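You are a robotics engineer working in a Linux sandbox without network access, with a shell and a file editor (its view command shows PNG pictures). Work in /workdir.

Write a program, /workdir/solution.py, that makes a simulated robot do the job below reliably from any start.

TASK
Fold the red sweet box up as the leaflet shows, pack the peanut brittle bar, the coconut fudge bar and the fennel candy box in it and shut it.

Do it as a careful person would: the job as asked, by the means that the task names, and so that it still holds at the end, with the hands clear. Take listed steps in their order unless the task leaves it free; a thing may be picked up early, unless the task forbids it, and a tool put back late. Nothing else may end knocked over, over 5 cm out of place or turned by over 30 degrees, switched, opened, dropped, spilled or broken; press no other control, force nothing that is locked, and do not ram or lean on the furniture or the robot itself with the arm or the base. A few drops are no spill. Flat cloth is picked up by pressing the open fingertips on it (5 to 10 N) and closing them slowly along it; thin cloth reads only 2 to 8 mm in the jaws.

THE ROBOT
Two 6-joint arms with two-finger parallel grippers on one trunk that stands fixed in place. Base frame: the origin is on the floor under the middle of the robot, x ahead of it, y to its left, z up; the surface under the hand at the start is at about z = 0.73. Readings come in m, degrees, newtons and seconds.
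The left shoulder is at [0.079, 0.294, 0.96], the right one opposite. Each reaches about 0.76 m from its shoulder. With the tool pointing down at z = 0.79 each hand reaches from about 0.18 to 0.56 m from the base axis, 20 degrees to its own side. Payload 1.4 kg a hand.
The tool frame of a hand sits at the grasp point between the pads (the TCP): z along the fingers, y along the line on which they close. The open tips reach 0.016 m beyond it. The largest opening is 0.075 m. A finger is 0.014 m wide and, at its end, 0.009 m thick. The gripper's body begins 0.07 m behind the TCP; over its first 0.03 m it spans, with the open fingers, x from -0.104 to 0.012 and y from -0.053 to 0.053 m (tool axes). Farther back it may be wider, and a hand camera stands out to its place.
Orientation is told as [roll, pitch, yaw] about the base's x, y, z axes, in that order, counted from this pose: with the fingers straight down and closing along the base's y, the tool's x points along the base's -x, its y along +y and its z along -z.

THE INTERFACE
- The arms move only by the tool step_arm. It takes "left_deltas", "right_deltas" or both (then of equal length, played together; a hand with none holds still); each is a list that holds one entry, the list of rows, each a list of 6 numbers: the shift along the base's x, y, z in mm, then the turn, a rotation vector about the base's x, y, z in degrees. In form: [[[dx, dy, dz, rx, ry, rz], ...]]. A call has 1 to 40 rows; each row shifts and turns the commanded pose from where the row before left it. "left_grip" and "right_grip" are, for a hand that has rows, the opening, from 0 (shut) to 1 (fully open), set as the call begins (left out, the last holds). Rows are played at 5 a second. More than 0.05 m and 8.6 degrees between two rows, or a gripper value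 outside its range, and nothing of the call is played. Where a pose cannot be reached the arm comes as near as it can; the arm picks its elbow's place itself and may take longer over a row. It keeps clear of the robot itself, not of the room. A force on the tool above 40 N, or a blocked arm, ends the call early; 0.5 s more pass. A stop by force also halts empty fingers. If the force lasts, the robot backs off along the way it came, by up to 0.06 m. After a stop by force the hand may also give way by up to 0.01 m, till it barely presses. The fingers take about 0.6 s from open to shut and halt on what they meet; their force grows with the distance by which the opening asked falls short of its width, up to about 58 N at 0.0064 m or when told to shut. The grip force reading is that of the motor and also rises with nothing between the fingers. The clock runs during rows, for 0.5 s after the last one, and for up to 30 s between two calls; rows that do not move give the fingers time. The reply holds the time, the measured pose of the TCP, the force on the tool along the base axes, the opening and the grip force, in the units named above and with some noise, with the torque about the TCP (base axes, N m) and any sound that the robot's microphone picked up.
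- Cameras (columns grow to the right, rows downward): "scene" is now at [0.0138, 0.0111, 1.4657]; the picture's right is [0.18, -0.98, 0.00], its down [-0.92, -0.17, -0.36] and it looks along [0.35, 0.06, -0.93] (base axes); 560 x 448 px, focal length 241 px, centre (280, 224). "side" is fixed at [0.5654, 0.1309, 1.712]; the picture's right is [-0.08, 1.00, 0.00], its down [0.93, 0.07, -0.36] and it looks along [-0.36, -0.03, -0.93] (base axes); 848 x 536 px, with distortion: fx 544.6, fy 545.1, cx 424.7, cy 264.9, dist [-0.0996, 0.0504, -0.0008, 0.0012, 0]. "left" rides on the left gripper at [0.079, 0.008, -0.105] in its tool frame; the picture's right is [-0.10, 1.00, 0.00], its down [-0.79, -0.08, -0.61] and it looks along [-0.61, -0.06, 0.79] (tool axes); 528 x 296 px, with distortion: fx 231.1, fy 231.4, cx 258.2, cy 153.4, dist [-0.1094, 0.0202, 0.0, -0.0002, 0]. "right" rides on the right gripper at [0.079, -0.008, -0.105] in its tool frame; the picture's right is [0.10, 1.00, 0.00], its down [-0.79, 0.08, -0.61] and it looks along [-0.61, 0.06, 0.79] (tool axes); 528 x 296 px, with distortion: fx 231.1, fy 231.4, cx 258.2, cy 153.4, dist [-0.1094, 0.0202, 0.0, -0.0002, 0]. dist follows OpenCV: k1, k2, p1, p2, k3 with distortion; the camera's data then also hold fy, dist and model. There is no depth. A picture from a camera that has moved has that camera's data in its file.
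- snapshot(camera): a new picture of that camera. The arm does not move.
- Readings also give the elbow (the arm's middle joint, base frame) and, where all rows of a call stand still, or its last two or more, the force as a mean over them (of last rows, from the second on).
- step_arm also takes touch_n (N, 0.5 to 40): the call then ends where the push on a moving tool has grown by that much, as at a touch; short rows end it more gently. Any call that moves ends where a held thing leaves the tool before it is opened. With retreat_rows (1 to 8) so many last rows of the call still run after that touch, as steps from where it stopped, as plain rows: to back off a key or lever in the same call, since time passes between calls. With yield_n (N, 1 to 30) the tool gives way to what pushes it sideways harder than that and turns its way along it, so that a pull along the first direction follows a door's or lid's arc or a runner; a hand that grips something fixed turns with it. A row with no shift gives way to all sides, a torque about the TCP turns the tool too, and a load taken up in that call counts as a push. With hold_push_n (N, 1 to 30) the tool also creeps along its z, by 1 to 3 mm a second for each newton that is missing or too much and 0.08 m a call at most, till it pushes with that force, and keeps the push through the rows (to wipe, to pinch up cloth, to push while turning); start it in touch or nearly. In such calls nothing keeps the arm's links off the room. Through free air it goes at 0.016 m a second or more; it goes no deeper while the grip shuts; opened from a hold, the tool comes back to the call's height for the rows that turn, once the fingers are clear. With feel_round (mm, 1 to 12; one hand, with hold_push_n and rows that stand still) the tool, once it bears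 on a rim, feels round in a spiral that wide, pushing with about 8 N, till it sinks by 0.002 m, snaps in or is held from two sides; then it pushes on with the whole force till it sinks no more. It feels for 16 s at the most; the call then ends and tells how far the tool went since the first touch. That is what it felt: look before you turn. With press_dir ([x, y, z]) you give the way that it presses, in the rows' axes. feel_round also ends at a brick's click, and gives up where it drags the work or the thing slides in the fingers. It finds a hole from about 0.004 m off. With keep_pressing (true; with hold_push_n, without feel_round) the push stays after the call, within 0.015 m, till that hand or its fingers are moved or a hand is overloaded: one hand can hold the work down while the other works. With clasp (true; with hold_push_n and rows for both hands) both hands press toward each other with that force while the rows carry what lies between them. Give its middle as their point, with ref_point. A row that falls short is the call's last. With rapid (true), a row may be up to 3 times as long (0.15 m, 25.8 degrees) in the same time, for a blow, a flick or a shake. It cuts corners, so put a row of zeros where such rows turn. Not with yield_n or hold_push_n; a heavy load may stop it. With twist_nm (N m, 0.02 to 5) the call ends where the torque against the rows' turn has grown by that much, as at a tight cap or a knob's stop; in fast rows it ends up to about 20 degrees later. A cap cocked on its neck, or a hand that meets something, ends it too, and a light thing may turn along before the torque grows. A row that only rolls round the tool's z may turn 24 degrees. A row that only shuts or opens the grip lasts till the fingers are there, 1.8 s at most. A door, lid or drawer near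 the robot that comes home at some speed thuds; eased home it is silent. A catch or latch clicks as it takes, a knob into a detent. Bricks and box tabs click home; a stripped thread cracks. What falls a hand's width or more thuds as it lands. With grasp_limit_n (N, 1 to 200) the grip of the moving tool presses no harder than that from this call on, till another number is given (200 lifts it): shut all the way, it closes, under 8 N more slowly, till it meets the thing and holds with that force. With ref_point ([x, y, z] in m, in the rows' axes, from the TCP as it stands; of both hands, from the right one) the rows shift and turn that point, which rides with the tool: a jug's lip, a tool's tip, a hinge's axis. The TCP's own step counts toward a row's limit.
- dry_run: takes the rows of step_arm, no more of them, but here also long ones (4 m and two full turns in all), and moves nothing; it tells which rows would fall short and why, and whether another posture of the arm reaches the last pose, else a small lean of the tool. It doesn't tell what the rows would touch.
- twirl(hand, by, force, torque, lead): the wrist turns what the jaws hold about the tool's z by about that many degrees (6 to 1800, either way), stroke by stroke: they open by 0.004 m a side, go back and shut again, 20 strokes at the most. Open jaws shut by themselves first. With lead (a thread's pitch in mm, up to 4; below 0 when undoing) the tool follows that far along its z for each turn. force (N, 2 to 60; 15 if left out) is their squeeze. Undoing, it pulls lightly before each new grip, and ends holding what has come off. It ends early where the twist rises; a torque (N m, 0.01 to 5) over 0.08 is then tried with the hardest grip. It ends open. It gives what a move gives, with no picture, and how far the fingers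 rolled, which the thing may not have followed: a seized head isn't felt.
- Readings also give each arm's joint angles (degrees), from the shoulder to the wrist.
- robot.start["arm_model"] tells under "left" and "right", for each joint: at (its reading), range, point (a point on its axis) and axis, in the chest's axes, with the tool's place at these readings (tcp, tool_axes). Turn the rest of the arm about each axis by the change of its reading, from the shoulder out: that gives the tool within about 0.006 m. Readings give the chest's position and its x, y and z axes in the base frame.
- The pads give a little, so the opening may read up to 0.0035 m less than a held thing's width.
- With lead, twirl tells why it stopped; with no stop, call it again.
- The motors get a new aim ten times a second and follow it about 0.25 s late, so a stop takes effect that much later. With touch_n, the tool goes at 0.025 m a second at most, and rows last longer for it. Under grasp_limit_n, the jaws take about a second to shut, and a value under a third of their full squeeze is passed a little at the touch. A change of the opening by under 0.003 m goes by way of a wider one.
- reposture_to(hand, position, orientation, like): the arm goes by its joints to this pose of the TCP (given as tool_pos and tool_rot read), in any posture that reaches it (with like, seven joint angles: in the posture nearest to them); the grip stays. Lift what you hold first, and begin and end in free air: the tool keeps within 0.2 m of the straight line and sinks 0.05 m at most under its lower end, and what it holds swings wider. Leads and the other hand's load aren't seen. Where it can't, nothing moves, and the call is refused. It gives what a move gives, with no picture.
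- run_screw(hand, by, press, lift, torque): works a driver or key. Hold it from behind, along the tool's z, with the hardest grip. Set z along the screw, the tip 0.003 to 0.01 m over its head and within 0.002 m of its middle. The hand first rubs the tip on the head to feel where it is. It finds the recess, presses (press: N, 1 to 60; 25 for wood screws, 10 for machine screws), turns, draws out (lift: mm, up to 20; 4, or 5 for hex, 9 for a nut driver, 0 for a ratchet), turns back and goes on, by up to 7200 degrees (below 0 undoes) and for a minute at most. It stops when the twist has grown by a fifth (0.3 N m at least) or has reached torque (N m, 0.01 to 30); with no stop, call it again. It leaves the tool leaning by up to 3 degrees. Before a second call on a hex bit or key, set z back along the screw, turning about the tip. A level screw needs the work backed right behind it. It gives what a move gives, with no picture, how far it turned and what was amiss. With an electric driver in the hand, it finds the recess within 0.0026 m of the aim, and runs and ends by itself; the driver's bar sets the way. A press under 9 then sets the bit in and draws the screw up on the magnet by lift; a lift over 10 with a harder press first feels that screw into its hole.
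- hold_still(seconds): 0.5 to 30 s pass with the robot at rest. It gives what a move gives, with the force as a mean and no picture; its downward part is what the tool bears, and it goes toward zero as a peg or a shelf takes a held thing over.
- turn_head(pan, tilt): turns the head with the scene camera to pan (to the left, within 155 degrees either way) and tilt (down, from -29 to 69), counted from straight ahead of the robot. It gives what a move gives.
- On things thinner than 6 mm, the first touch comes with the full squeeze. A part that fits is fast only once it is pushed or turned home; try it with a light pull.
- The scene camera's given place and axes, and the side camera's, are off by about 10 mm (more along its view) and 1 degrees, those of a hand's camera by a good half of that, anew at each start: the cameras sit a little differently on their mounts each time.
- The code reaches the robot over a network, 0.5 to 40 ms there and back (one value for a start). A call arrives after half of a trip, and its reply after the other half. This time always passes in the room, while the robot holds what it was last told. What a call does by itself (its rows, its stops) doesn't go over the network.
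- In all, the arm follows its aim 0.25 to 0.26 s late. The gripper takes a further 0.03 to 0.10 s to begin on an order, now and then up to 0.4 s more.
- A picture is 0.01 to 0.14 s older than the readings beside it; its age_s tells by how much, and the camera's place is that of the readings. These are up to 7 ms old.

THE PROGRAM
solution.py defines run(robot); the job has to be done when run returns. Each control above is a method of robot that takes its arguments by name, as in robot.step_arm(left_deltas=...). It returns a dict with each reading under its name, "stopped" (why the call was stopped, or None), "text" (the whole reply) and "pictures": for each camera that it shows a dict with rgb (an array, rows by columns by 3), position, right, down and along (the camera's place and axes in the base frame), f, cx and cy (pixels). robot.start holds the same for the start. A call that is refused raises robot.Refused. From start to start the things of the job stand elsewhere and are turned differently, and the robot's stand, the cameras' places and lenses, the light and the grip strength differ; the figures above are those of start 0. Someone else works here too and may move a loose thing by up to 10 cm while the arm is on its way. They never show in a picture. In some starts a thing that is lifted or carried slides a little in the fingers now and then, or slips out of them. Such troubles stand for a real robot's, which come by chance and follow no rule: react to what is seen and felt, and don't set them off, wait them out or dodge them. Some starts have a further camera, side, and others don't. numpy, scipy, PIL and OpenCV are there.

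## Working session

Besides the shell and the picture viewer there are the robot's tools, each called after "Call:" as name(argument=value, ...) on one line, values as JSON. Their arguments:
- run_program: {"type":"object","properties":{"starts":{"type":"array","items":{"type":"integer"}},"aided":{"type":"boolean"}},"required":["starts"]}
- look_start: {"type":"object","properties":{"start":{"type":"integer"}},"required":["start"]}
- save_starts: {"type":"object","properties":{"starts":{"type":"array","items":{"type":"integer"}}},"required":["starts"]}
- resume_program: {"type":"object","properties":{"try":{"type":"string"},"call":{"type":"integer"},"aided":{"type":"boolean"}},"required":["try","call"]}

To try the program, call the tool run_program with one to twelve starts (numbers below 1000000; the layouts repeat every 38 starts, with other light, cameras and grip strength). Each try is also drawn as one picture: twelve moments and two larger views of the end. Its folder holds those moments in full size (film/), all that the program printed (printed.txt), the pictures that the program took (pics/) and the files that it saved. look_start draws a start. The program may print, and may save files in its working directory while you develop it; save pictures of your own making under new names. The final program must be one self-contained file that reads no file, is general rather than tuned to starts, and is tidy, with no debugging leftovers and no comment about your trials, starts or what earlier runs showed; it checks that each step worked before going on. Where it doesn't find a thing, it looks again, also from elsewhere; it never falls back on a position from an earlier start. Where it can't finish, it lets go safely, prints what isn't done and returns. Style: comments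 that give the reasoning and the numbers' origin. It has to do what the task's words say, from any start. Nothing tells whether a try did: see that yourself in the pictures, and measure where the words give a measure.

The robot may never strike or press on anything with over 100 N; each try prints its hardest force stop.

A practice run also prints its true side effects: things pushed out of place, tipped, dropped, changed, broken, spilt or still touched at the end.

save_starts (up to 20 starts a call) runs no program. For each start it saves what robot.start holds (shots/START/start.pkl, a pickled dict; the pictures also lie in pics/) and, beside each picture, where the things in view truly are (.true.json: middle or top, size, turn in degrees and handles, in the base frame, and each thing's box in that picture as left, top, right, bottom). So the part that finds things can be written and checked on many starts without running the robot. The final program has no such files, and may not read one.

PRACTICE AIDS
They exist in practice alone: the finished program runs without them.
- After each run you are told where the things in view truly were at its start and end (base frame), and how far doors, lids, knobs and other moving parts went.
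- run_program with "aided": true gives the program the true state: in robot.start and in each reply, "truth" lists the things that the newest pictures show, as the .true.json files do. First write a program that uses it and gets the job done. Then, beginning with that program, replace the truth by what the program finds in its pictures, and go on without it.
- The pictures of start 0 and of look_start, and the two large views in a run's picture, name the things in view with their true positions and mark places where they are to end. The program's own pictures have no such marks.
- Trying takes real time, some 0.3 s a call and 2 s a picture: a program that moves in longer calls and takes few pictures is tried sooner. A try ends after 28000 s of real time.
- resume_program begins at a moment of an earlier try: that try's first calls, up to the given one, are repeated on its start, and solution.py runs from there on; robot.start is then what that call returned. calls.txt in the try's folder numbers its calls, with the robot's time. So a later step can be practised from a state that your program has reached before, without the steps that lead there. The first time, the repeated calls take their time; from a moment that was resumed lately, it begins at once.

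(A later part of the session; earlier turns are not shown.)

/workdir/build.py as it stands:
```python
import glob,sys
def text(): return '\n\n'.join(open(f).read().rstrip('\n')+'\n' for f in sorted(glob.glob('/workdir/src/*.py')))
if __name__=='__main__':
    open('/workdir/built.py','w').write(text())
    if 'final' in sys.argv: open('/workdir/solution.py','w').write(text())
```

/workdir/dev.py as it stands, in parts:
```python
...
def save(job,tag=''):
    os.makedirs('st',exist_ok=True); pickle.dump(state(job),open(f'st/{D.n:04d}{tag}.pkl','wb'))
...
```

```bash
cd /workdir; cat src/90_run.py; cat src/60_job.py
```

```text
# ---------------------------------------------------------------------------------------------------- the job

def stages(job):
    """The job in the leaflet's order: each aim, how to tell that it is reached, the step, and how often to try it."""
    def past(name, angle, side=RIGHT):
        return lambda: job.angles[on_side(name, side)] > angle

    yield 'raise the front wall', past('front', 80), partial(fold_front, job), 32
    yield 'raise the back wall', past('back', 84), partial(fold_back, job), 12
    for side, wall in ((RIGHT, 'back'), (RIGHT, 'front'), (LEFT, 'back'), (LEFT, 'front')):
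        yield f'fold in the {wall} ears', past(wall + ' ear', 75, side), partial(fold_ear, job, side, wall), 6
    for side in (LEFT, RIGHT):
        yield 'lock the side walls', partial(side_locked, job, side), partial(fold_side, job, side), 16
    for name in SWEETS:
        yield f'pack the {name}', partial(job.packed.__contains__, name), partial(pack, job, name), 10
    for side in (RIGHT, LEFT):
        yield "fold in the lid's wings", past('wing', 88, side), partial(fold_wing, job, side), 6
    yield 'fold the tuck flap', past('flap', 35), partial(fold_flap, job), 6
    yield 'shut the lid', past('lid', 86), partial(shut_lid, job), 10


def persist(job, aim, reached, step, tries):
    """Look, and take the step again, until its aim is reached. Tells whether it was."""
    job.awkward = []
    for attempt in range(tries + 1):
        try:
            if job.tints:
                job.look()
            if reached():
                return True
            if attempt < tries:
                step()
        except (Trouble, ValueError) as trouble:        # the latter where a picture leaves a fit nothing to work on
            print(f'Trying to {aim}: {trouble}')
            if isinstance(trouble, OutOfReach) and job.tints:
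                job.awkward.append(place_of(job.box))
            job.recover()
    return False


def run(robot):
    job = Job(robot)
    todo = [('find the blank and the sweets', lambda: job.fresh, job.survey, 3), *stages(job)]
    while todo and persist(job, *todo[0]):
        todo.pop(0)
    job.recover()
    left = ', '.join(dict.fromkeys(aim for aim, *_ in todo))
    print(f'Not done: {left}.' if todo else 'The box is packed and shut.')
# ---------------------------------------------------------------------------------------------------- knowing the scene

BOX_SPREAD = np.array([8, 8, .7, .4, .4, 4])        # how far a step may shift and turn the box unawares
WANTED = np.r_[.7, .7, 9, 9, 9, .3, np.full(len(NAMES), 1.5)]       # how well a look should tell its place and folds


class Job:
    def __init__(self, robot):
        self.robot, self.rng = robot, np.random.default_rng(1)
        self.hands = {side: Hand(self, side) for side in (RIGHT, LEFT)}
        self.room, self.tints, self.sweets = Room(), {}, {}
        self.box, self.angles = None, dict.fromkeys(NAMES, 0.)
        self.outcomes = []                  # other angles that the steps since the last look may have left
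        self.fresh = False                  # whether nothing has been touched since the last look
        self.locked, self.packed = [], []   # sides whose tabs are in their slots; sweets that are in the box
        self.swept, self.moves = FLOOR.fill(), []       # where sweets have been in the way, and which
        self.awkward = []                   # places of the box at which an arm has failed to reach in this stage
        self.clicks, self.done = 0, []      # how many tabs have clicked; the steps taken on a side wall or the lid

    def call(self, control, **arguments):
        try:
            reply = getattr(self.robot, control)(**arguments)
        except self.robot.Refused as refusal:
            raise Trouble(f'{control} was refused: {refusal}')
        if control not in ('snapshot', 'dry_run'):
            self.clicks += reply.get('heard', '').count('click')
            for hand in self.hands.values():
                hand.read(reply)
        return reply

    def wait(self, seconds):
        stopped = self.call('hold_still', seconds=seconds).get('stopped')
        if stopped:
            for hand in self.hands.values():
                hand.reset()
            raise Trouble(stopped)

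    def free_hands(self):
        return [hand for hand in self.hands.values() if not hand.holding]

    def let_go(self):
        for hand in self.hands.values():
            if hand.holding:
                hand.retreat()

    def recover(self):
        """Get both hands clear after a trouble. Near each other the arms cut rows short unsaid, so both are reset."""
        self.fresh = False
        for hand in sorted(self.hands.values(), key=lambda hand: bool(hand.holding)):
            for _ in range(2):
                try:
                    cramped = (hand.clearances(hand.joints[None], hand.width)[0] < 20).any()
                    if hand.holding or hand.force.any() or cramped:
                        hand.retreat()
                    hand.settle()
                    break
                except Trouble as trouble:
                    print(f'Backing off: {trouble}')

    def card_distance(self, points):
        distance = np.full(points.shape[:-1], 60.)
        if self.box is not None:
            local, extent = put(inv(self.box), points), corners(self.angles)
            near = ((local > extent.min(0) - 40) & (local < extent.max(0) + 40)).all(-1)
            distance[near] = np.minimum(card_distance(local[near], self.angles), 60)
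        return distance

    def survey(self):
        """Look over the table, calibrate both arms on the flat blank, and map the free table and the sweets."""
        self.box, views = None, []
        for hand in self.hands.values():
            hand.go(grip=OPEN, wait=3)
            views.append(hand.snap())
        for hand in self.hands.values():
            for x, y, tilt in ((370, 220, 25), (290, 190, 0), (225, 300, -8), (250, 380, 12)):
                views += hand.snap_from(hand.upright(vector(x, -hand.side * y, 225), tilt))
            own = [view for view in views if view.side == hand.side]
            hand.mount = fit_mount(hand, own)
            for view in own:
                view.settle(hand)
        self.box = self.find_blank(views)
        sightings = [sighting for view in views for sighting in self.sight_blank(view)]
        for hand in self.hands.values():
            self.calibrate(sightings)
            hand.other.park()
            for pose in self.spread_lookouts(hand, [view.joints for view, *_ in sightings if view.side == hand.side]):
                for view in hand.snap_from(pose):
                    views.append(view)
                    sightings += self.sight_blank(view)
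        self.calibrate(sightings, check=True)
        for view in views:
            view.settle(self.hands[view.side])
        ring = put(self.box, SHEET.points[np.abs(np.min(OUTSIDE, 0) - 20) < 1])
        for side in self.hands:
            self.tints[side] = np.median(np.vstack([look_up(colours(view), project(view.camera, ring[view.sees(ring)]))
                                                    for view in views if view.side == side]), 0)
        for name in SWEETS:
            found = find_sweet(name, views, self.tints)
            self.sweets[name] = found[0][1] if found else None
            if not found or found[0][0] > 8:
                self.spot(name)
        self.room.survey(views, self.tints, [put(self.box, outline) for outline in OUTLINES]
                         + [put(pose, solid(name)) for name, pose in self.sweets.items()], self.hands[LEFT].pivots[0])
        self.fresh = True

    @staticmethod
    def fit_blank(view, guesses):
        """The flat blank as an arm sees it before calibration, when it may be 40 mm and 6 degrees off."""
        fits = [Fit([view], guess, {}, (40, 40, 25, 5, 5, 8), slack=(0, 0), reaches=(22, 16, 10, 6, 4, 2.5, 2))
                for guess in guesses]
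        return [fit for fit in fits if fit.share > .75 and fit.matched > 70]

    def find_blank(self, views):
        reds = on_floor(views, [view.card for view in views])
        for peak in peaks_of(reds, 80, 2):
            around = peak + block((-150, -150, 0), (150, 150, 1), 30)
            for view in sorted(views, key=lambda view: -view.sees(around).sum())[:4]:
                fits = self.fit_blank(view, search_box([view], {}, peak, 130, 180))
                if fits:
                    return lying(*place_of(max(fits, key=lambda fit: fit.matched).box))
        raise Trouble('the flat blank is not to be seen')

    def sight_blank(self, view):
        """The blank's pose in the camera's frame and the weight that it deserves, if the view shows it well."""
        fits = (self.fit_blank(view, [self.box])
                or self.fit_blank(view, search_box([view], {}, place_of(self.box), 90, 16)[:1]))
        floor = np.diag(np.repeat([.6, .12], 3) ** 2)       # what the arm model leaves unexplained
        return [(view, inv(view.camera) @ fit.box, inv(np.linalg.cholesky(fit.covariance[:6, :6] + floor)))
                for fit in fits]

    def spread_lookouts(self, hand, visited):
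        """Lookouts on the blank with the joints as far apart as can be, in the order of a short round."""
        poses, joints, shares = hand.lookouts(put(self.box, EDGE_POINTS[::6]), 270, 420)
        if len(poses) < 20:
            raise Trouble(f'the {hand.name} hand cannot get a look at the blank')
        chosen = []
        for _ in range(8):
            novelty = norm(joints[:, None] - np.vstack([hand.joints, *visited, *joints[chosen]])).min(1)
            chosen.append((novelty * np.minimum(shares, .7) ** 4).argmax())
        last = hand.joints
        while chosen:
            nearest = chosen.pop(np.abs(joints[chosen] - last).max(1).argmin())
            last = joints[nearest]
            yield poses[nearest]

    def calibrate(self, sightings, check=False):
        """Find the errors of both arms, and the blank's place, that make all sightings of the blank agree."""
        own = {side: [(view.joints, view.lag, seen, weight) for view, seen, weight in sightings if view.side == side]
               for side in self.hands}
        groups = {side: [np.array(column) for column in zip(*rows)] for side, rows in own.items()}

        def misses(state):
            for (side, hand), errors in zip(self.hands.items(), state[:36].reshape(2, 18)):
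                if groups[side]:
                    joints, lags, seen, weights = groups[side]
                    blank = hand.true(joints, lags, ERROR_MEAN + ERROR_SPREAD * errors)[0] @ hand.mount @ seen
                    yield dot(weights, difference(blank, lying(*state[36:]))[:, None])

        state = least_squares(lambda state: np.r_[np.vstack([*misses(state)]).ravel(), state[:36]],
                              np.r_[np.zeros(36), place_of(self.box)], loss='soft_l1', f_scale=2, max_nfev=20).x
        agreeing = [(norm(miss) < 6).sum() for miss in misses(state)]
        if check and (len(agreeing) < 2 or min(agreeing) < 6 or sum(agreeing) < .8 * len(sightings)):
            raise Trouble('the sightings of the blank disagree')
        self.box = lying(*state[36:])
        for hand, errors in zip(self.hands.values(), state[:36].reshape(2, 18)):
            hand.errors = ERROR_MEAN + ERROR_SPREAD * errors
            hand.aim = hand.true(hand.planned, -hand.lead)[0]

    # ---- following the box as it is folded

    def expect(self, *outcomes):
        """The angles that the coming step should leave; after them, those that it leaves when it goes wrong."""
        self.outcomes += [{name: self.angles[name] for name in outcomes[0]}, *outcomes[1:]]
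        self.angles, self.fresh = self.angles | outcomes[0], False

    def in_doubt(self):
        return [name for name in NAMES if any(name in outcome for outcome in self.outcomes)]

    def spreads(self):
        """How far each crease may be from where it is thought to be."""
        spreads = dict.fromkeys(NAMES, 5) | {'base': 3 if self.angles['base'] > 3 else .3}
        spreads |= dict.fromkeys(self.in_doubt(), 15)
        spreads |= {on_side(name, side): .5 for side in self.locked for name in SIDE_PANELS if name != 'wing'}
        return np.array(list(spreads.values()))

    def best_lookout(self, hand, known):
        """The lookout that tells most about what is least known, and the inverse covariance that it would leave."""
        poses, joints, shares = hand.lookouts(put(self.box, corners(self.angles)), 190, 340)
        nearest = cKDTree(put(self.box, rim(self.angles))).query((poses @ hand.mount)[:, :3, 3])[0]
        # Close up, the card is too thick for the model of its edges.
        effort = np.abs(joints - hand.joints).max(1) / 100 + np.maximum(130 - nearest, 0) / 20
        panels, other, options = self.box @ frames(self.angles), hand.other.bulk(), []
        for i in np.argsort(effort / 4 - shares)[:30]:
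            camera = poses[i] @ hand.mount
            points, across, numbers, on_red = visible_edges(camera, panels)
            effects = np.c_[twist_effects(points, across, self.box[:3, 3]),
                            crease_effects(panels, points, across, numbers)]
            effects /= (1 + on_red + norm(points - camera[:3, 3]) / FOCAL)[:, None]
            effects = effects[~look_up(hand.blind | shadow(camera, *other), project(camera, points))]
            then = known + effects.T @ effects
            options.append((np.log1p(np.diag(inv(then)) / WANTED ** 2).sum() + effort[i], i, then))
        if not options:
            raise Trouble(f'the {hand.name} hand cannot get a look at the box')
        _, i, known = min(options)
        return poses[i], known

    def look(self):
        """Measure the box's place and folds, from as many sides as it takes to be sure of them."""
        if self.fresh:
            return
        hand = min(self.free_hands(), key=lambda hand: norm(put(inv(self.box) @ hand.aim, TIP)))
        hand.clear_way()
        known, views, misfits = np.diag(1 / np.r_[BOX_SPREAD, self.spreads()] ** 2), [], 0
        for _ in range(10 if len(self.free_hands()) == 2 else 7):       # a box that is held may look better once let go
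            if misfits == 2:                                # any panel may have been knocked
                self.outcomes.append({name: self.angles[name] for name in NAMES[1:]})
            if misfits % 2:                                 # an overview helps to find the box again
                place = self.box[:3, 3] + self.rng.normal(0, 15 * misfits, 3) * (1, 1, 0)
                views = views[-2:] + self.look_at(place, [hand], 180)
            else:
                pose, known = self.best_lookout(hand, known)
                views = views[-3:] + hand.snap_from(pose)
            if len(views) > bool(self.outcomes):
                fit = self.track(views)
                # In the end the edges alone decide: something unknown may hide a part of the card.
                if fit.sound or (misfits > 6 and fit.share > .68 and fit.stray < .06):
                    self.adopt(fit)
                    doubted = [6 + NAMES.index(name) for name in self.in_doubt() if not name.endswith(('top', 'inner'))]
                    if len(views) > 2 or (fit.doubt < 2 * WANTED)[[0, 1, 5, *doubted]].all():
                        self.outcomes, self.fresh = [], True
                        return
                misfits += not fit.sound or misfits % 2
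        raise Trouble('the box does not look as it should')

    def adopt(self, fit):
        self.move_box(lying(*place_of(fit.box)))
        self.angles = fit.angles | {'base': max(fit.angles['base'], 0)}

    def move_box(self, box):
        for name in self.packed:
            self.sweets[name] = box @ inv(self.box) @ self.sweets[name]
        self.box = box

    def track(self, views):
        """The best fit among the expected state, likely mishaps, other places, and other angles of single creases."""
        for view in views:
            view.blind |= grown(shadow(view.camera, *[put(pose, solid(name)) for name, pose in self.sweets.items()]), 3)
            if put(self.box, rim(self.angles))[:, 0].min() < BEAM[1, 0] + 60:   # card under the beam is hidden or dark
                view.blind |= shadow(view.camera, block(BEAM[0] * (1, 1, 0), BEAM[1] + (18, 0, 50), 40)) & ~view.card
            if len(self.locked) == 2:                       # wherever the sweets lie in the box, they hide its inside
                inside = shadow(view.camera, put(self.box, block((-80, -52, CARD), (80, 52, 55), 200)))
                view.blind |= grown(inside & ~view.card, 2)
        guesses = [self.angles] + [self.angles | outcome for outcome in self.outcomes]
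        if len(self.free_hands()) == 2 and not self.locked:         # the box may have rocked back onto its lid
            guesses += [guess | {'base': angle, 'back': angle} for guess in guesses if 5 < guess['back'] < 95
                        for angle in min(guess['back'], 75) + np.array([0, 7])]
        if self.angles['base'] > 3:
            guesses.append(self.angles | {'base': 0})
        guesses = [guess for i, guess in enumerate(guesses) if guess not in guesses[:i]]
        spreads = self.spreads()

        def fit(box, angles):
            return Fit(views, box, angles, BOX_SPREAD, spreads + 5 * RIDES_ON[0] * (angles['base'] > 3))

        def merit(fit):
            return fit.score - 2 * sum(np.log1p(((fit.angles[name] - self.angles[name]) / spread) ** 2)
                                       for name, spread in zip(NAMES, spreads) if spread > 1)

        fits = [fit(self.box, guess) for guess in guesses]
        if not any(fit.sound and fit.share > .72 for fit in fits):
            for guess in guesses:
                fits += [fit(box, guess) for box in search_box(views, guess, place_of(self.box), 150, 40)[:2]]
                if guess['back'] > 8:
                    fits += [fit(self.box, guess | {'back': guess['back'] + more}) for more in (-14, -7, 7, 14)]
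        best = max(fits, key=merit)
        for number, name in enumerate(NAMES):
            if spreads[number] > 1 and name != 'base' and 'top' not in name and best.support[name] < .65:
                # The panels that ride on this crease may have been bent to make up for it, so they start afresh.
                start = best.angles | {other: best.guess[other] for other in np.array(NAMES)[RIDES_ON[:, number]]}
                step = 6 if name in ('back', 'lid') else 15
                angles = start[name] + step * np.arange(-3, 4) if spreads[number] < 15 else np.arange(-20, 125, step)
                if spreads[number] > 5 or best.doubt[6 + number] < 4 or name in ('back', 'lid'):
                    fits = [fit(lying(*place_of(best.box)), start | {name: angle}) for angle in angles]
                    better = [fit for fit in fits if fit.support[name] > .6 and fit.matched > best.matched + 4]
                    best = max([best] + better, key=merit)
        # What the pictures do not bear out stays as it was thought to be.
        best.angles |= {name: best.guess[name] for name in NAMES if best.support[name] < .4}
        return best

    # ---- finding the sweets

    def look_at(self, place, hands, size=70):
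        """A picture of a place on the table, and of what lies within the size of it, from well above."""
        options = []
        for hand in hands:
            square = place + block((-size, -size, 0), (size, size, 1), 50)
            poses, joints, shares = hand.lookouts(square, 130 + size, 270 + size)
            sights = unit((poses @ hand.mount)[:, :3, 3] - place)
            merits = shares + sights[:, 2] - np.abs(joints - hand.joints).max(1) / 400
            options += [(merit, hand, pose) for merit, pose in zip(merits, poses)]
        if not options:
            return []
        _, hand, pose = max(options, key=lambda option: option[0])
        hand.clear_way()
        return hand.snap_from(pose)

    def holds(self, pose):
        """Whether a sweet at this pose is in the box."""
        return (np.abs(put(inv(self.box), pose[:3, 3])[:2]) < (90, 59)).all()

    def stack_height(self):
        return max([CARD] + [self.sweets[name][2, 3] + SWEETS[name][0][2] for name in self.packed])

    def spot(self, name):
        """Find a sweet: where it was last seen, else in the box, else all over the table. A find gets a close look."""
        places = [self.box[:3, 3], *vector([350, 480, 330, 500, 330, 350, 480], [280, 130, 80, -80, 450, -280, 330], 0)]
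        if self.sweets[name] is not None:
            places.insert(0, self.sweets[name][:3, 3])
        for _ in range(12):
            if places:
                place = places.pop(0)
                views = self.look_at(place, self.free_hands())
                found = [option for option in find_sweet(name, views, self.tints, self.stack_height())
                         if self.holds(option[1])]
                found = found or find_sweet(name, views, self.tints)
                if found and found[0][0] < 6.5 and norm(found[0][1][:3, 3] - place) < 110:
                    self.sweets[name] = found[0][1]
                    return self.spot_neighbours(name, views)
                places[:0] = [pose[:3, 3] for _, pose in found[:1]]
        raise Trouble(f'the {name} is not to be seen')

    def spot_neighbours(self, name, views):
        """The loose sweets beside one may have been pushed about as well."""
        for other, old in self.sweets.items():
            if other != name and old is not None and not self.holds(old):
                for doubt, pose in find_sweet(other, views, self.tints)[:1]:
                    if doubt < 6 and max(norm(pose[:3, 3] - near[:3, 3]) for near in (old, self.sweets[name])) < 130:
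                        self.sweets[other] = pose
```

```bash
cd /workdir; sed -n 700,1064p runs/103_start381/calls.txt | cut -c1-150 | awk 'NR<8 || /snapshot/'; cat > sheet381.py <<'E'
from PIL import Image, ImageDraw
import sys,glob,os
d=sys.argv[1]; lo=int(sys.argv[2]); hi=int(sys.argv[3]); out=sys.argv[4]
fs=sorted(f for f in glob.glob(d+'/pics/*.png') if lo<=int(os.path.basename(f).split('_')[0])<=hi)
W,H=400,224
n=4
S=Image.new('RGB',(W*n,H*((len(fs)+n-1)//n)))
for i,f in enumerate(fs):
    im=Image.open(f).convert('RGB').resize((W,H)); ImageDraw.Draw(im).text((3,3),os.path.basename(f),fill='yellow')
    S.paste(im,(W*(i%n),H*(i//n)))
S.save(out)
E
python3 sheet381.py runs/103_start381 776 1100 s381.png
```

```text
700 1334.6 s step_arm
701 1336.5 s step_arm
702 1337.7 s step_arm
703 1338.8 s step_arm
704 1340.5 s step_arm
705 1342.2 s step_arm
706 1344.1 s step_arm
717 1359.8 s snapshot
720 1361.8 s snapshot
730 1386.3 s snapshot
733 1389.4 s snapshot
736 1394.0 s snapshot
739 1398.9 s snapshot
752 1423.4 s snapshot
755 1425.4 s snapshot
758 1434.8 s snapshot
761 1439.3 s snapshot
776 1463.3 s snapshot
779 1468.5 s snapshot
782 1477.7 s snapshot
785 1482.8 s snapshot
798 1503.2 s snapshot
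801 1508.2 s snapshot
804 1511.3 s snapshot
807 1521.2 s snapshot
810 1525.9 s snapshot
823 1546.0 s snapshot
826 1551.2 s snapshot
829 1554.0 s snapshot
840 1573.4 s snapshot
862 1606.8 s snapshot
865 1608.5 s snapshot
868 1613.0 s snapshot
878 1635.5 s snapshot
889 1653.0 s snapshot
911 1687.8 s snapshot
914 1690.1 s snapshot
932 1726.0 s snapshot
935 1729.2 s snapshot
938 1735.2 s snapshot
941 1745.4 s snapshot
944 1772.2 s snapshot
947 1794.3 s snapshot
950 1821.4 s snapshot
953 1832.7 s snapshot
956 1853.5 s snapshot
959 1865.5 s snapshot
964 1884.6 s snapshot
967 1886.8 s snapshot
970 1901.7 s snapshot
973 1913.7 s snapshot
976 1930.0 s snapshot
979 1947.0 s snapshot
982 1964.0 s snapshot
985 1979.0 s snapshot
988 1994.7 s snapshot
991 2006.9 s snapshot
996 2028.0 s snapshot
999 2030.1 s snapshot
1002 2040.9 s snapshot
1005 2055.4 s snapshot
1008 2073.4 s snapshot
1011 2086.4 s snapshot
1023 2134.4 s snapshot
1026 2138.0 s snapshot
1029 2143.7 s snapshot
1032 2151.6 s snapshot
1044 2180.6 s snapshot
1047 2184.5 s snapshot
1059 2210.3 s snapshot
1062 2214.1 s snapshot
```

View /workdir/s381.png

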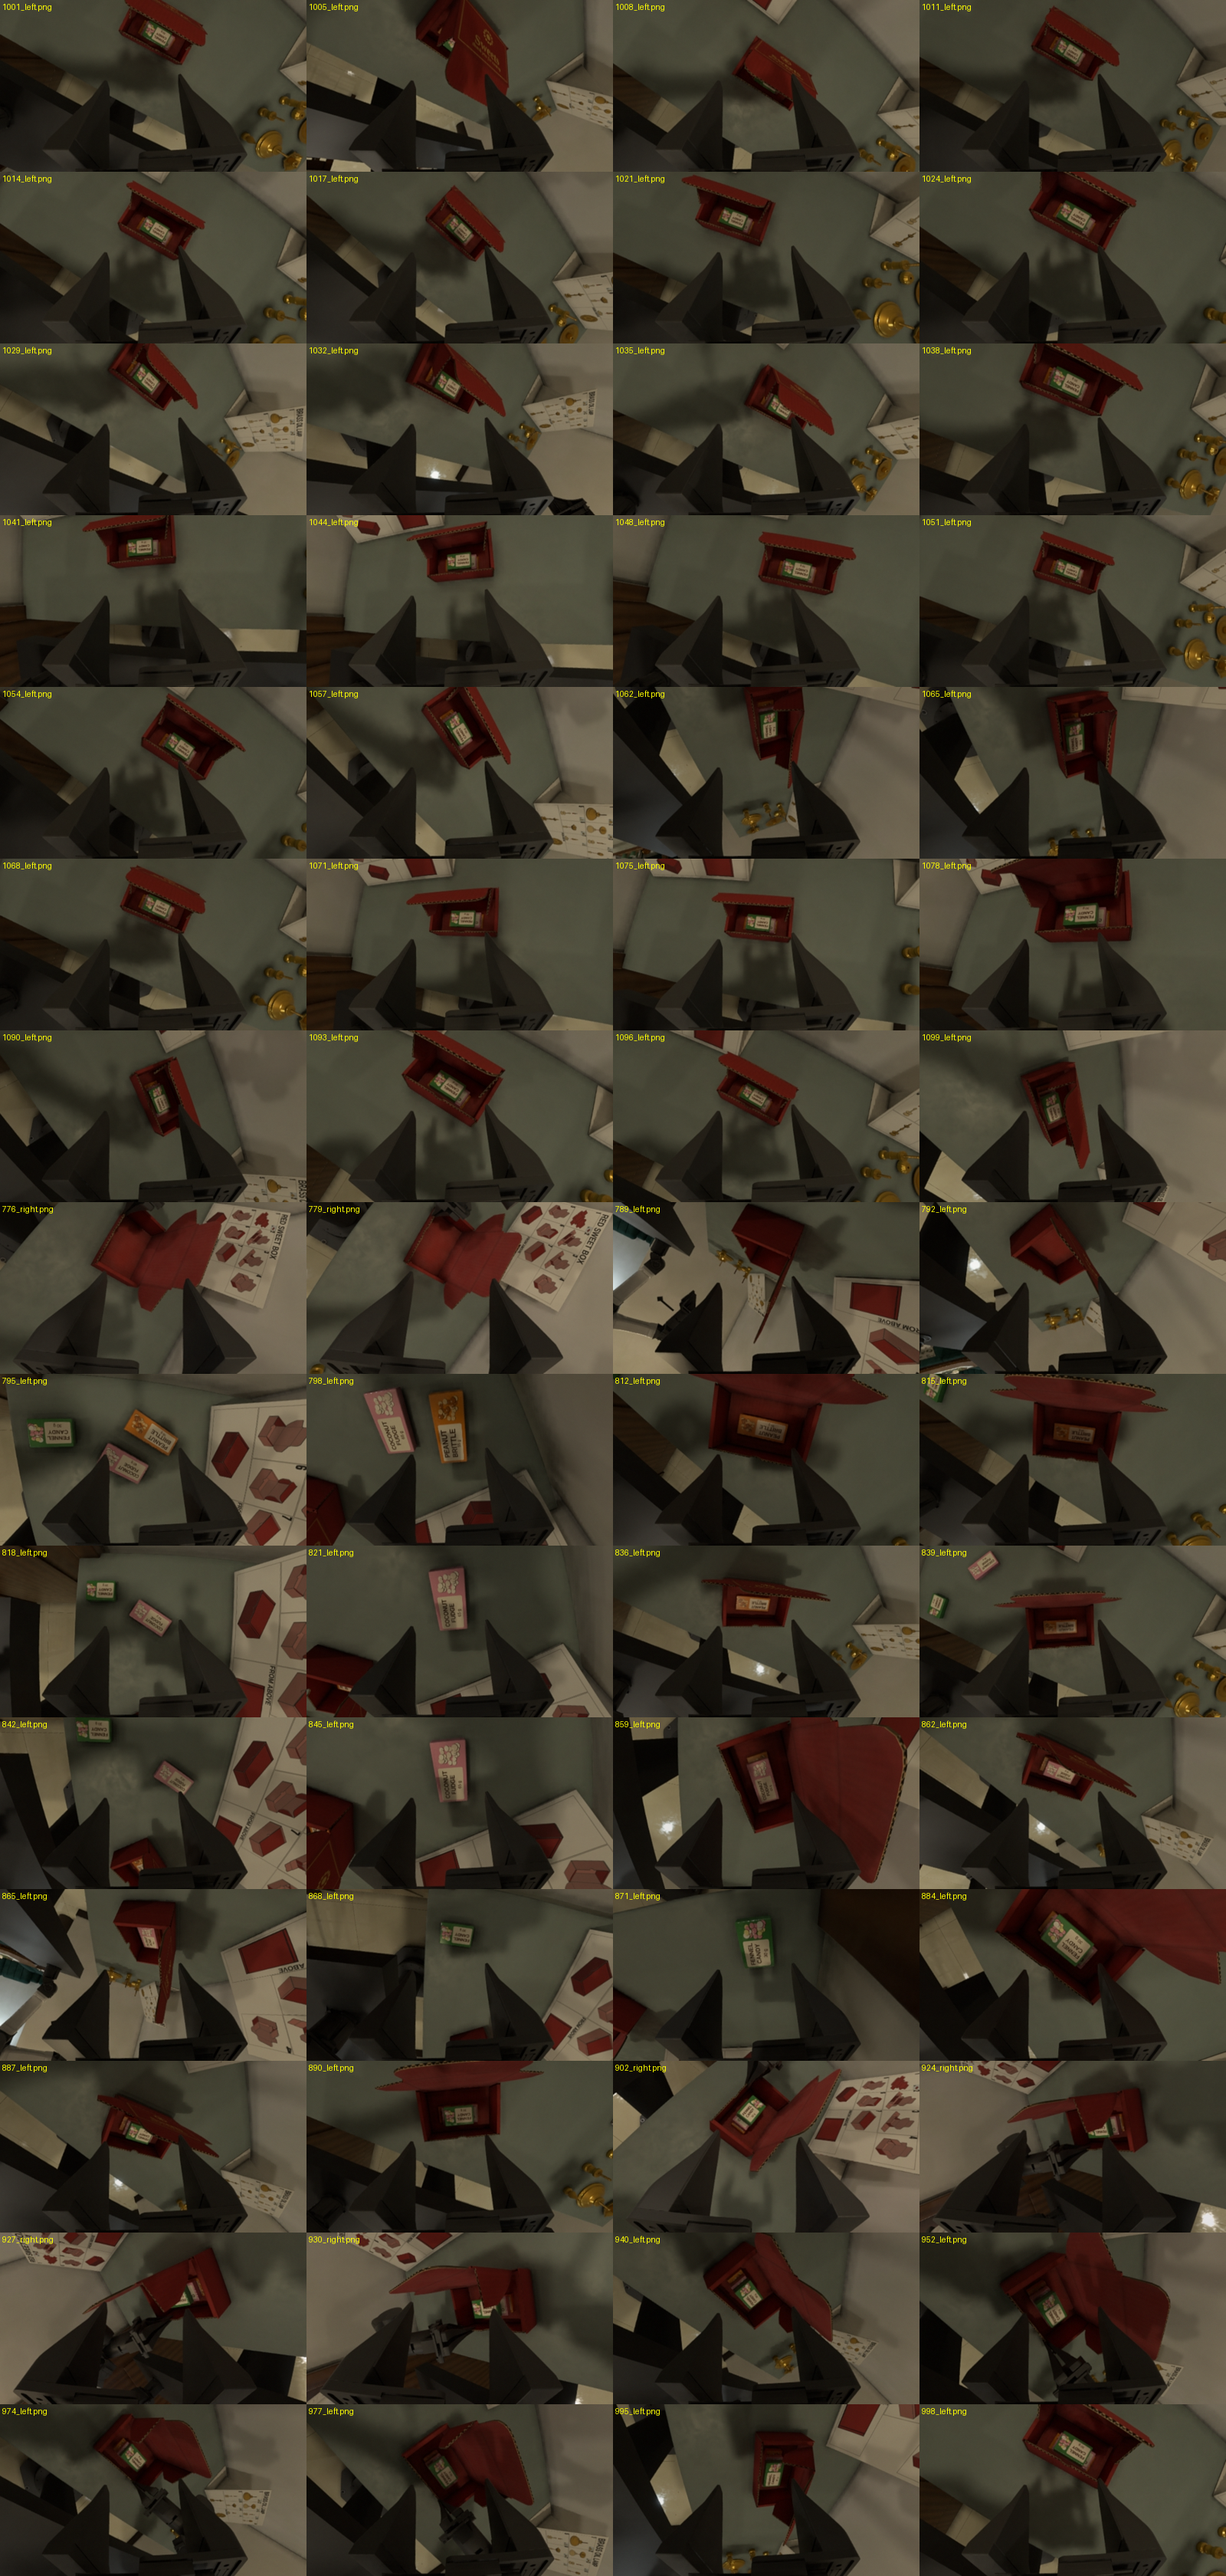

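```bash
cd /workdir; sed -n 886,940p runs/103_start381/calls.txt | cut -c1-200; cat solution_dev.py; ls runs/103_start381/film; python3 - <<'E'
from PIL import Image, ImageDraw
d='runs/103_start381/pics/'
fs=['952_left','974_left','977_left','995_left','998_left','1005_left']
S=Image.new('RGB',(528*2*1,296*3))
for i,f in enumerate(fs):
    im=Image.open(d+f+'.png').convert('RGB').point(lambda v:min(255,v*1.8)); ImageDraw.Draw(im).text((3,3),f,fill='yellow')
    S.paste(im,(528*(i%2),296*(i//2)))
S=S.resize((1584,1332)); S.save('s381b.png')
E
```

```text
886 1648.6 s step_arm
887 1649.0 s dry_run
888 1653.0 s step_arm
889 1653.0 s snapshot
890 1654.7 s dry_run
891 1660.6 s step_arm
892 1662.2 s step_arm
893 1663.7 s step_arm
894 1664.5 s step_arm
895 1665.2 s step_arm
896 1665.9 s step_arm
897 1667.3 s step_arm
898 1668.0 s step_arm
899 1669.4 s step_arm
900 1670.1 s step_arm
901 1671.4 s step_arm
902 1672.2 s step_arm
903 1672.9 s step_arm
904 1674.5 s step_arm
905 1679.0 s hold_still
906 1680.1 s step_arm
907 1681.8 s step_arm
908 1682.8 s step_arm
909 1683.2 s dry_run
910 1687.8 s step_arm
911 1687.8 s snapshot
912 1688.3 s dry_run
913 1690.1 s step_arm
914 1690.1 s snapshot
915 1695.3 s step_arm
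916 1696.7 s step_arm
917 1698.4 s step_arm
918 1698.5 s dry_run
919 1702.2 s step_arm
920 1702.3 s dry_run
921 1705.8 s step_arm
922 1707.4 s step_arm
923 1708.9 s step_arm
924 1709.7 s step_arm
925 1713.8 s step_arm
926 1717.3 s hold_still
927 1719.7 s step_arm
928 1720.8 s step_arm
929 1721.8 s step_arm
930 1722.2 s dry_run
931 1726.0 s step_arm
932 1726.0 s snapshot
933 1726.5 s dry_run
934 1729.2 s step_arm
935 1729.2 s snapshot
936 1733.1 s dry_run
937 1735.2 s step_arm
938 1735.2 s snapshot
939 1742.8 s dry_run
940 1745.4 s step_arm
import sys; sys.path.insert(0,'/workdir')
from dev import *
D.most=12; D.until=3200
run=main(whole)
00_0s.png
01_54s.png
02_104s.png
03_184s.png
04_300s.png
05_483s.png
06_788s.png
07_974s.png
08_1203s.png
09_1488s.png
10_1852s.png
11_2217s.png
```

View /workdir/s381b.png

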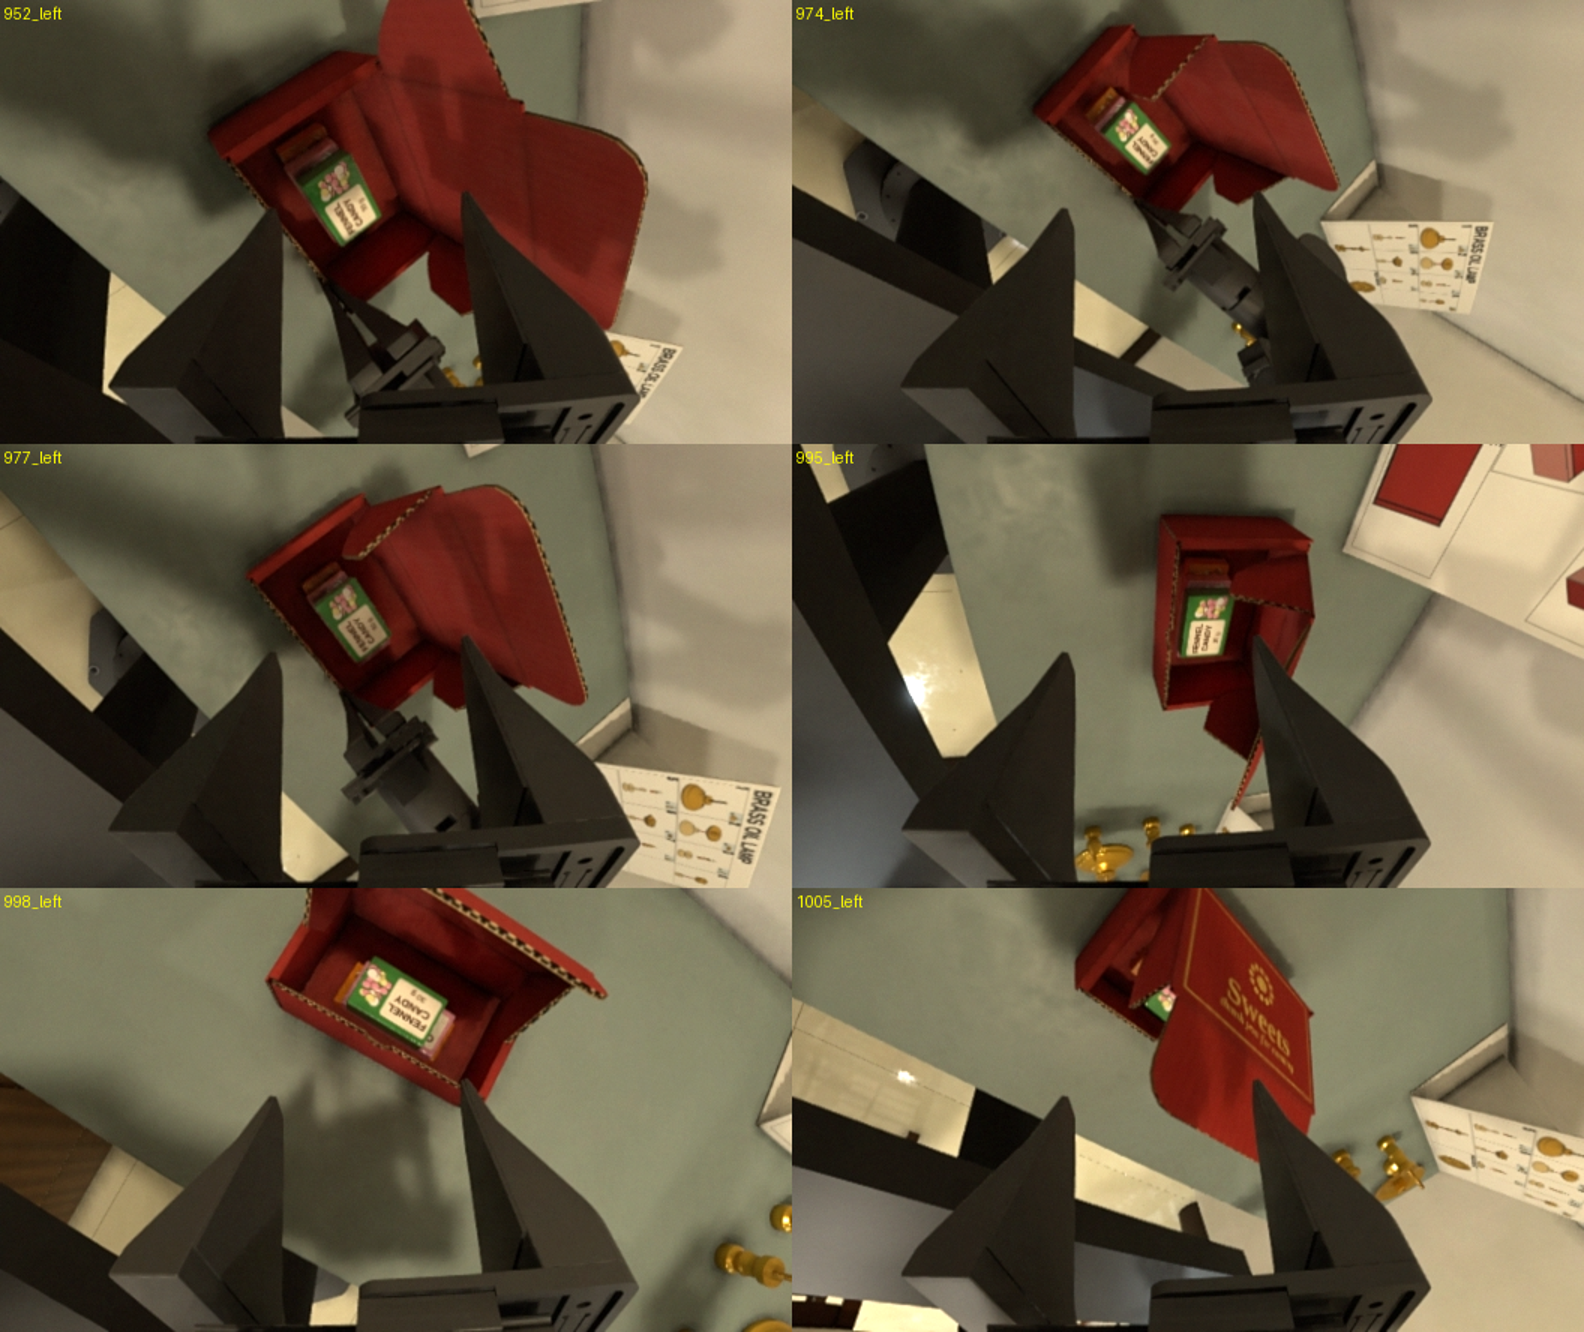

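```bash
cd /workdir; cat dev.py; cat lg.py; cp solution_dev.py solution.py; python3 build.py
```

```text
"""Development hooks: logging, truth, pickled state."""
import sys,os,pickle,time,traceback,json,glob
sys.path.insert(0,'/workdir')
import built as B
from built import *
np.set_printoptions(precision=1,suppress=True,linewidth=220)
TRUTH={'front':'front wall','back':'back wall','lid':'lid','flap':'tuck flap'}
for n,w in (('','right'),('left ','left')): TRUTH.update({n+'front ear':w+' front ear',n+'back ear':w+' back ear',n+'outer':w+' outer wall',n+'top':w+' wall top',n+'inner':w+' inner wall',n+'wing':w+' lid wing'})
class D: n=0; truth={}; clock=0; log=None; shown={}; verbose=True
def log(*a):
    if D.log is None: D.log=open('log.txt','a')
    print(D.n,f'{D.clock:.0f}s',*a,file=D.log,flush=True)
def take(r):
    for t in r.get('truth') or []: D.truth[t['name'].replace('red sweet box ','')]=dict(t,n=D.n)
    D.clock=r.get('clock',D.clock)
def true_box(T=None):
    T=T or D.truth; t=T['red sweet box']; y=t['yaw']; L,R=T.get('left outer wall'),T.get('right outer wall')
    if L and R and L.get('n')==R.get('n')==t.get('n'):
        d=np.array(R['centre'])-L['centre']; y2=atan2(d[1],d[0])
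        if abs(wrap(y2-y))<.7: y=y2
    return lying(t['centre'][0]*1000,t['centre'][1]*1000,y)@shift(-Y*59*(1-cos(t['tilt'])))
def true_angles(T=None): T=T or D.truth; return {k:T[n]['now'] for k,n in TRUTH.items() if n in T}|{'base':T['red sweet box']['tilt']}
def true_sweet(n,T=None): t=(T or D.truth)[n]; return lying(t['centre'][0]*1000,t['centre'][1]*1000,t['yaw'])
def state(job):
    return dict(job={k:v for k,v in job.__dict__.items() if k not in ('robot','hands')},hands={s:{k:v for k,v in h.__dict__.items() if k!='job'} for s,h in job.hands.items()},n=D.n,truth=dict(D.truth))
def save(job,tag=''):
    os.makedirs('st',exist_ok=True); pickle.dump(state(job),open(f'st/{D.n:04d}{tag}.pkl','wb'))
def load(path,robot=None):
    S=pickle.load(open(path,'rb')); job=Job.__new__(Job); job.__dict__.update(S['job']); job.robot=robot; job.hands={}
    for s,d in S['hands'].items(): h=Hand.__new__(Hand); h.__dict__.update(d); h.job=job; job.hands[s]=h
    D.n=S['n']; D.truth=S['truth']
    if robot:
        take(robot.start)
        for h in job.hands.values(): h.read(robot.start)
    return job
def _slim(self):
    d={k:v for k,v in self.__dict__.items() if k not in ('redness','card','rgb','patches')}; d['png']=cv2.imencode('.png',self.rgb)[1]; return d
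def _fat(self,d):
    self.__dict__.update(d); self.rgb=cv2.imdecode(d['png'],1); del self.png; self.develop()
View.__getstate__=_slim; View.__setstate__=_fat
def hook(cls,name):
    def deco(f):
        old=getattr(cls,name); setattr(cls,name,lambda *a,**k:f(old,*a,**k)); return f
    return deco
@hook(Job,'call')
def _(old,job,control,**k):
    r=old(job,control,**k); D.n+=1; take(r)
    if control=='dry_run':
        if 'fall short' in r['text']: log('DRY',r['text'][:150])
        return r
    odd={k:v for k,v in r.items() if not any(k.endswith(e) for e in ('stopped','text','clock','_pos','_rot','_force','mean force','_torque','_width','angles','_elbow','z of','chest position','chest axes','tilt','truth','pictures','so far','taken'))}
    if odd or r.get('stopped'): log('NOTE',r.get('stopped') or '',odd)
    return r
@hook(Hand,'snap')
def _(old,hand):
    v=old(hand); v.n=D.n; v.truth=dict(D.truth); os.makedirs('views',exist_ok=True); pickle.dump(v,open(f'views/{D.n:04d}.pkl','wb')); return v
def changes():
    now={k:round(v) for k,v in true_angles().items()}; ch={k:v for k,v in now.items() if abs(v-D.shown.get(k,0))>1}; D.shown={**D.shown,**ch}
    return ' '.join(f"{k.replace('left ','L').replace(' ','')}={v}" for k,v in ch.items())
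@hook(Hand,'go')
def _(old,hand,*a,**k):
    f=sys._getframe(2)
    while f.f_code.co_name in ('move','go','_','<lambda>','approach'): f=f.f_back
    r=old(hand,*a,**k)
    if D.verbose:
        job=hand.job; s=f'{f.f_code.co_name}:{f.f_lineno} {hand.name[0]}'; pt=hand.point if hand.force.any() else TIP; e=put(hand.pose(),pt)-put(hand.aim,pt)
        if job.box is not None:
            M=(job.box@hand.mirror)[:3,:3].T; s+=f' {np.rint(put(hand.here(),put(hand.flip,pt))).astype(int)} err{np.rint(M@e).astype(int)}{np.rint(difference(hand.here(),hand.there())[3:]).astype(int)} F{M@hand.force}'
        s+=f' w{hand.width:.1f} {changes()}'+(f' R{norm(np.array(r[hand.name+"_force"])):.0f}' if norm(hand.force)>10 else '')
        if D.G is not None: d=place_of(inv(job.box)@D.G@true_box()); s+=f" | box{d} t{D.truth['red sweet box']['tilt']}"
        log(s)
    return r
def main(f):
    def run(robot):
        take(robot.start); t0=time.time()
        try: f(robot)
        except Exception as e:
            log(traceback.format_exc()); print('EXC',D.n,repr(e),traceback.format_exc().split('\n')[-4].strip())
        print('calls',D.n,'clock',round(D.clock),'real',round(time.time()-t0),'cpu',round(time.process_time()))
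    return run
# ---- aided tracking: log the tracker's error, fall back on the truth when it is wrong
D.G=None; D.aid=False; D.troubles=0; D.most=6; D.until=1e9
class Enough(Exception): pass
def errors(box,angles,G,T=None):
    tb=G@true_box(T); ta=true_angles(T); d=place_of(inv(tb)@box); e={k:angles[k]-v for k,v in ta.items()}
    for n in ('','left '):
        if n+'inner' in e and n+'top' in e: e[n+'inner']+=e[n+'top']; e[n+'top']/=4
    return d,e,tb,ta
@hook(Job,'survey')
def _(old,job):
    old(job)
    if 'red sweet box' in D.truth:
        D.G=job.G=job.box@inv(true_box()); log('SURVEY',place_of(D.G),[(n[:6],place_of(inv(D.G@true_sweet(n))@p)) for n,p in job.sweets.items() if n in D.truth])
    save(job,'survey')
@hook(Job,'track')
def _(old,job,views):
    os.makedirs('looks',exist_ok=True); t=time.process_time()
    pickle.dump(dict(box=job.box,angles=job.angles,outcomes=job.outcomes,locked=list(job.locked),packed={n:job.sweets[n] for n in job.packed},views=[v.n for v in views],truth=dict(D.truth),G=D.G,
        hold={s:(h.holding,h.pose()) for s,h in job.hands.items()}),open(f'looks/{D.n:04d}.pkl','wb'))
    fit=old(job,views); s='LOOK '+(f"{len(views)}v {fit.matched} {fit.share:.2f} {fit.stray:.3f} {'' if fit.sound else 'UNSOUND '}cpu{time.process_time()-t:.1f} ")
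    if D.G is None:
        log(s,*( [place_of(fit.box)+(0,0,90),' '.join(f"{k.replace('left ','L').replace(' ','')}={v:.0f}" for k,v in fit.angles.items() if abs(v)>3)] if fit else [])); return fit
    T={k:t for k,t in D.truth.items() if t['n']>=views[0].n-1 or k=='red sweet box'}
    d,e,tb,ta=errors(fit.box if fit else job.box,fit.angles if fit else job.angles,D.G,T); bad={k:round(v) for k,v in e.items() if abs(v)>3.5}
    wrong=fit.sound and (max([abs(v) for v in e.values()]+[0])>8 or norm(d[:2])>6 or abs(d[2])>2.5)
    log(s,place_of(tb)+(0,0,90),'err',d,bad,'WRONG' if wrong else '')
    if wrong and D.aid:
        fit.box=tb; fit.angles={**job.angles,**ta}
    return fit
@hook(Job,'recover')
def _(old,job):
    if sys.exc_info()[0]:
        log('TROUBLE',repr(sys.exc_info()[1]),[f'{f.name}:{f.lineno}' for f in traceback.extract_tb(sys.exc_info()[2]) if f.name not in ('_','<lambda>')][1:]); D.troubles+=1
        if D.troubles>D.most: raise Enough('troubles')
    old(job)
def traced(name,after):
    f=getattr(B,name)
    def g(*a,**k): r=f(*a,**k); after(r,*a); return r
    setattr(B,name,g)
traced('best_place',lambda r,job,*a:log('PLACE',r[0]+(0,0,90),r[1].hand.name,rate(job,r[0][None],r[1],*a[1:])))
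def _persist(job,aim,reached,step,tries,old=B.persist):
    name=getattr(step,'func',step).__name__.replace('<lambda>','survey')+str(getattr(step,'args',(0,))[1:]).replace(',)',')').replace(' ','').replace("'",''); log('STAGE',name); n=[0]
    def counted():
        n[0]+=1; log('TRY',name,n[0]); D.job=job
        if D.clock>D.until: raise Enough('clock')
        if n[0]>D.tries.get(name.split('(')[0],5): raise Enough('tries '+name)
        if job.tints: save(job)
        step()
    ok=old(job,aim,reached,counted,tries); D.report.append(f"{name.replace('fold_','')[:14]}:{n[0]}{'' if ok else '!'}"); return ok
D.tries={'fold_front':26,'fold_side':12,'fold_back':9,'pack':7,'shut_lid':7}
B.persist=_persist; D.report=[]
B.print=lambda *a:log('PRINT',*a)
def whole(robot):
    try: B.run(robot)
    finally: print(' '.join(D.report),'troubles',D.troubles)
"""lg.py run start [from [to]] : filtered log"""
import sys,re
run,start=sys.argv[1:3]; a=[int(x) for x in sys.argv[3:] if x.isdigit()]
for l in open(f'runs/{int(run):03d}_start{start}/log.txt'):
    m=re.match(r'(\d+) ',l); n=int(m.group(1)) if m else None
    l=re.sub(r'\[ +','[',re.sub(r' +',' ',l)).replace('. ',' ').replace('.]',']').replace('-0 ','0 ').replace('-0]','0]').replace(' F[0 0 0]','').replace(' t0','').replace(' | box',' |')
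    if a:
        if n is not None and a[0]<=n<=(a[1] if len(a)>1 else 1e9): print(l[:200],end='' if len(l)<=200 else '\n')
    elif re.search('TROUBLE|LOOK|STAGE|NOTE|PLACE|DRY|Error',l): print(l[:200],end='' if len(l)<=200 else '\n')
```

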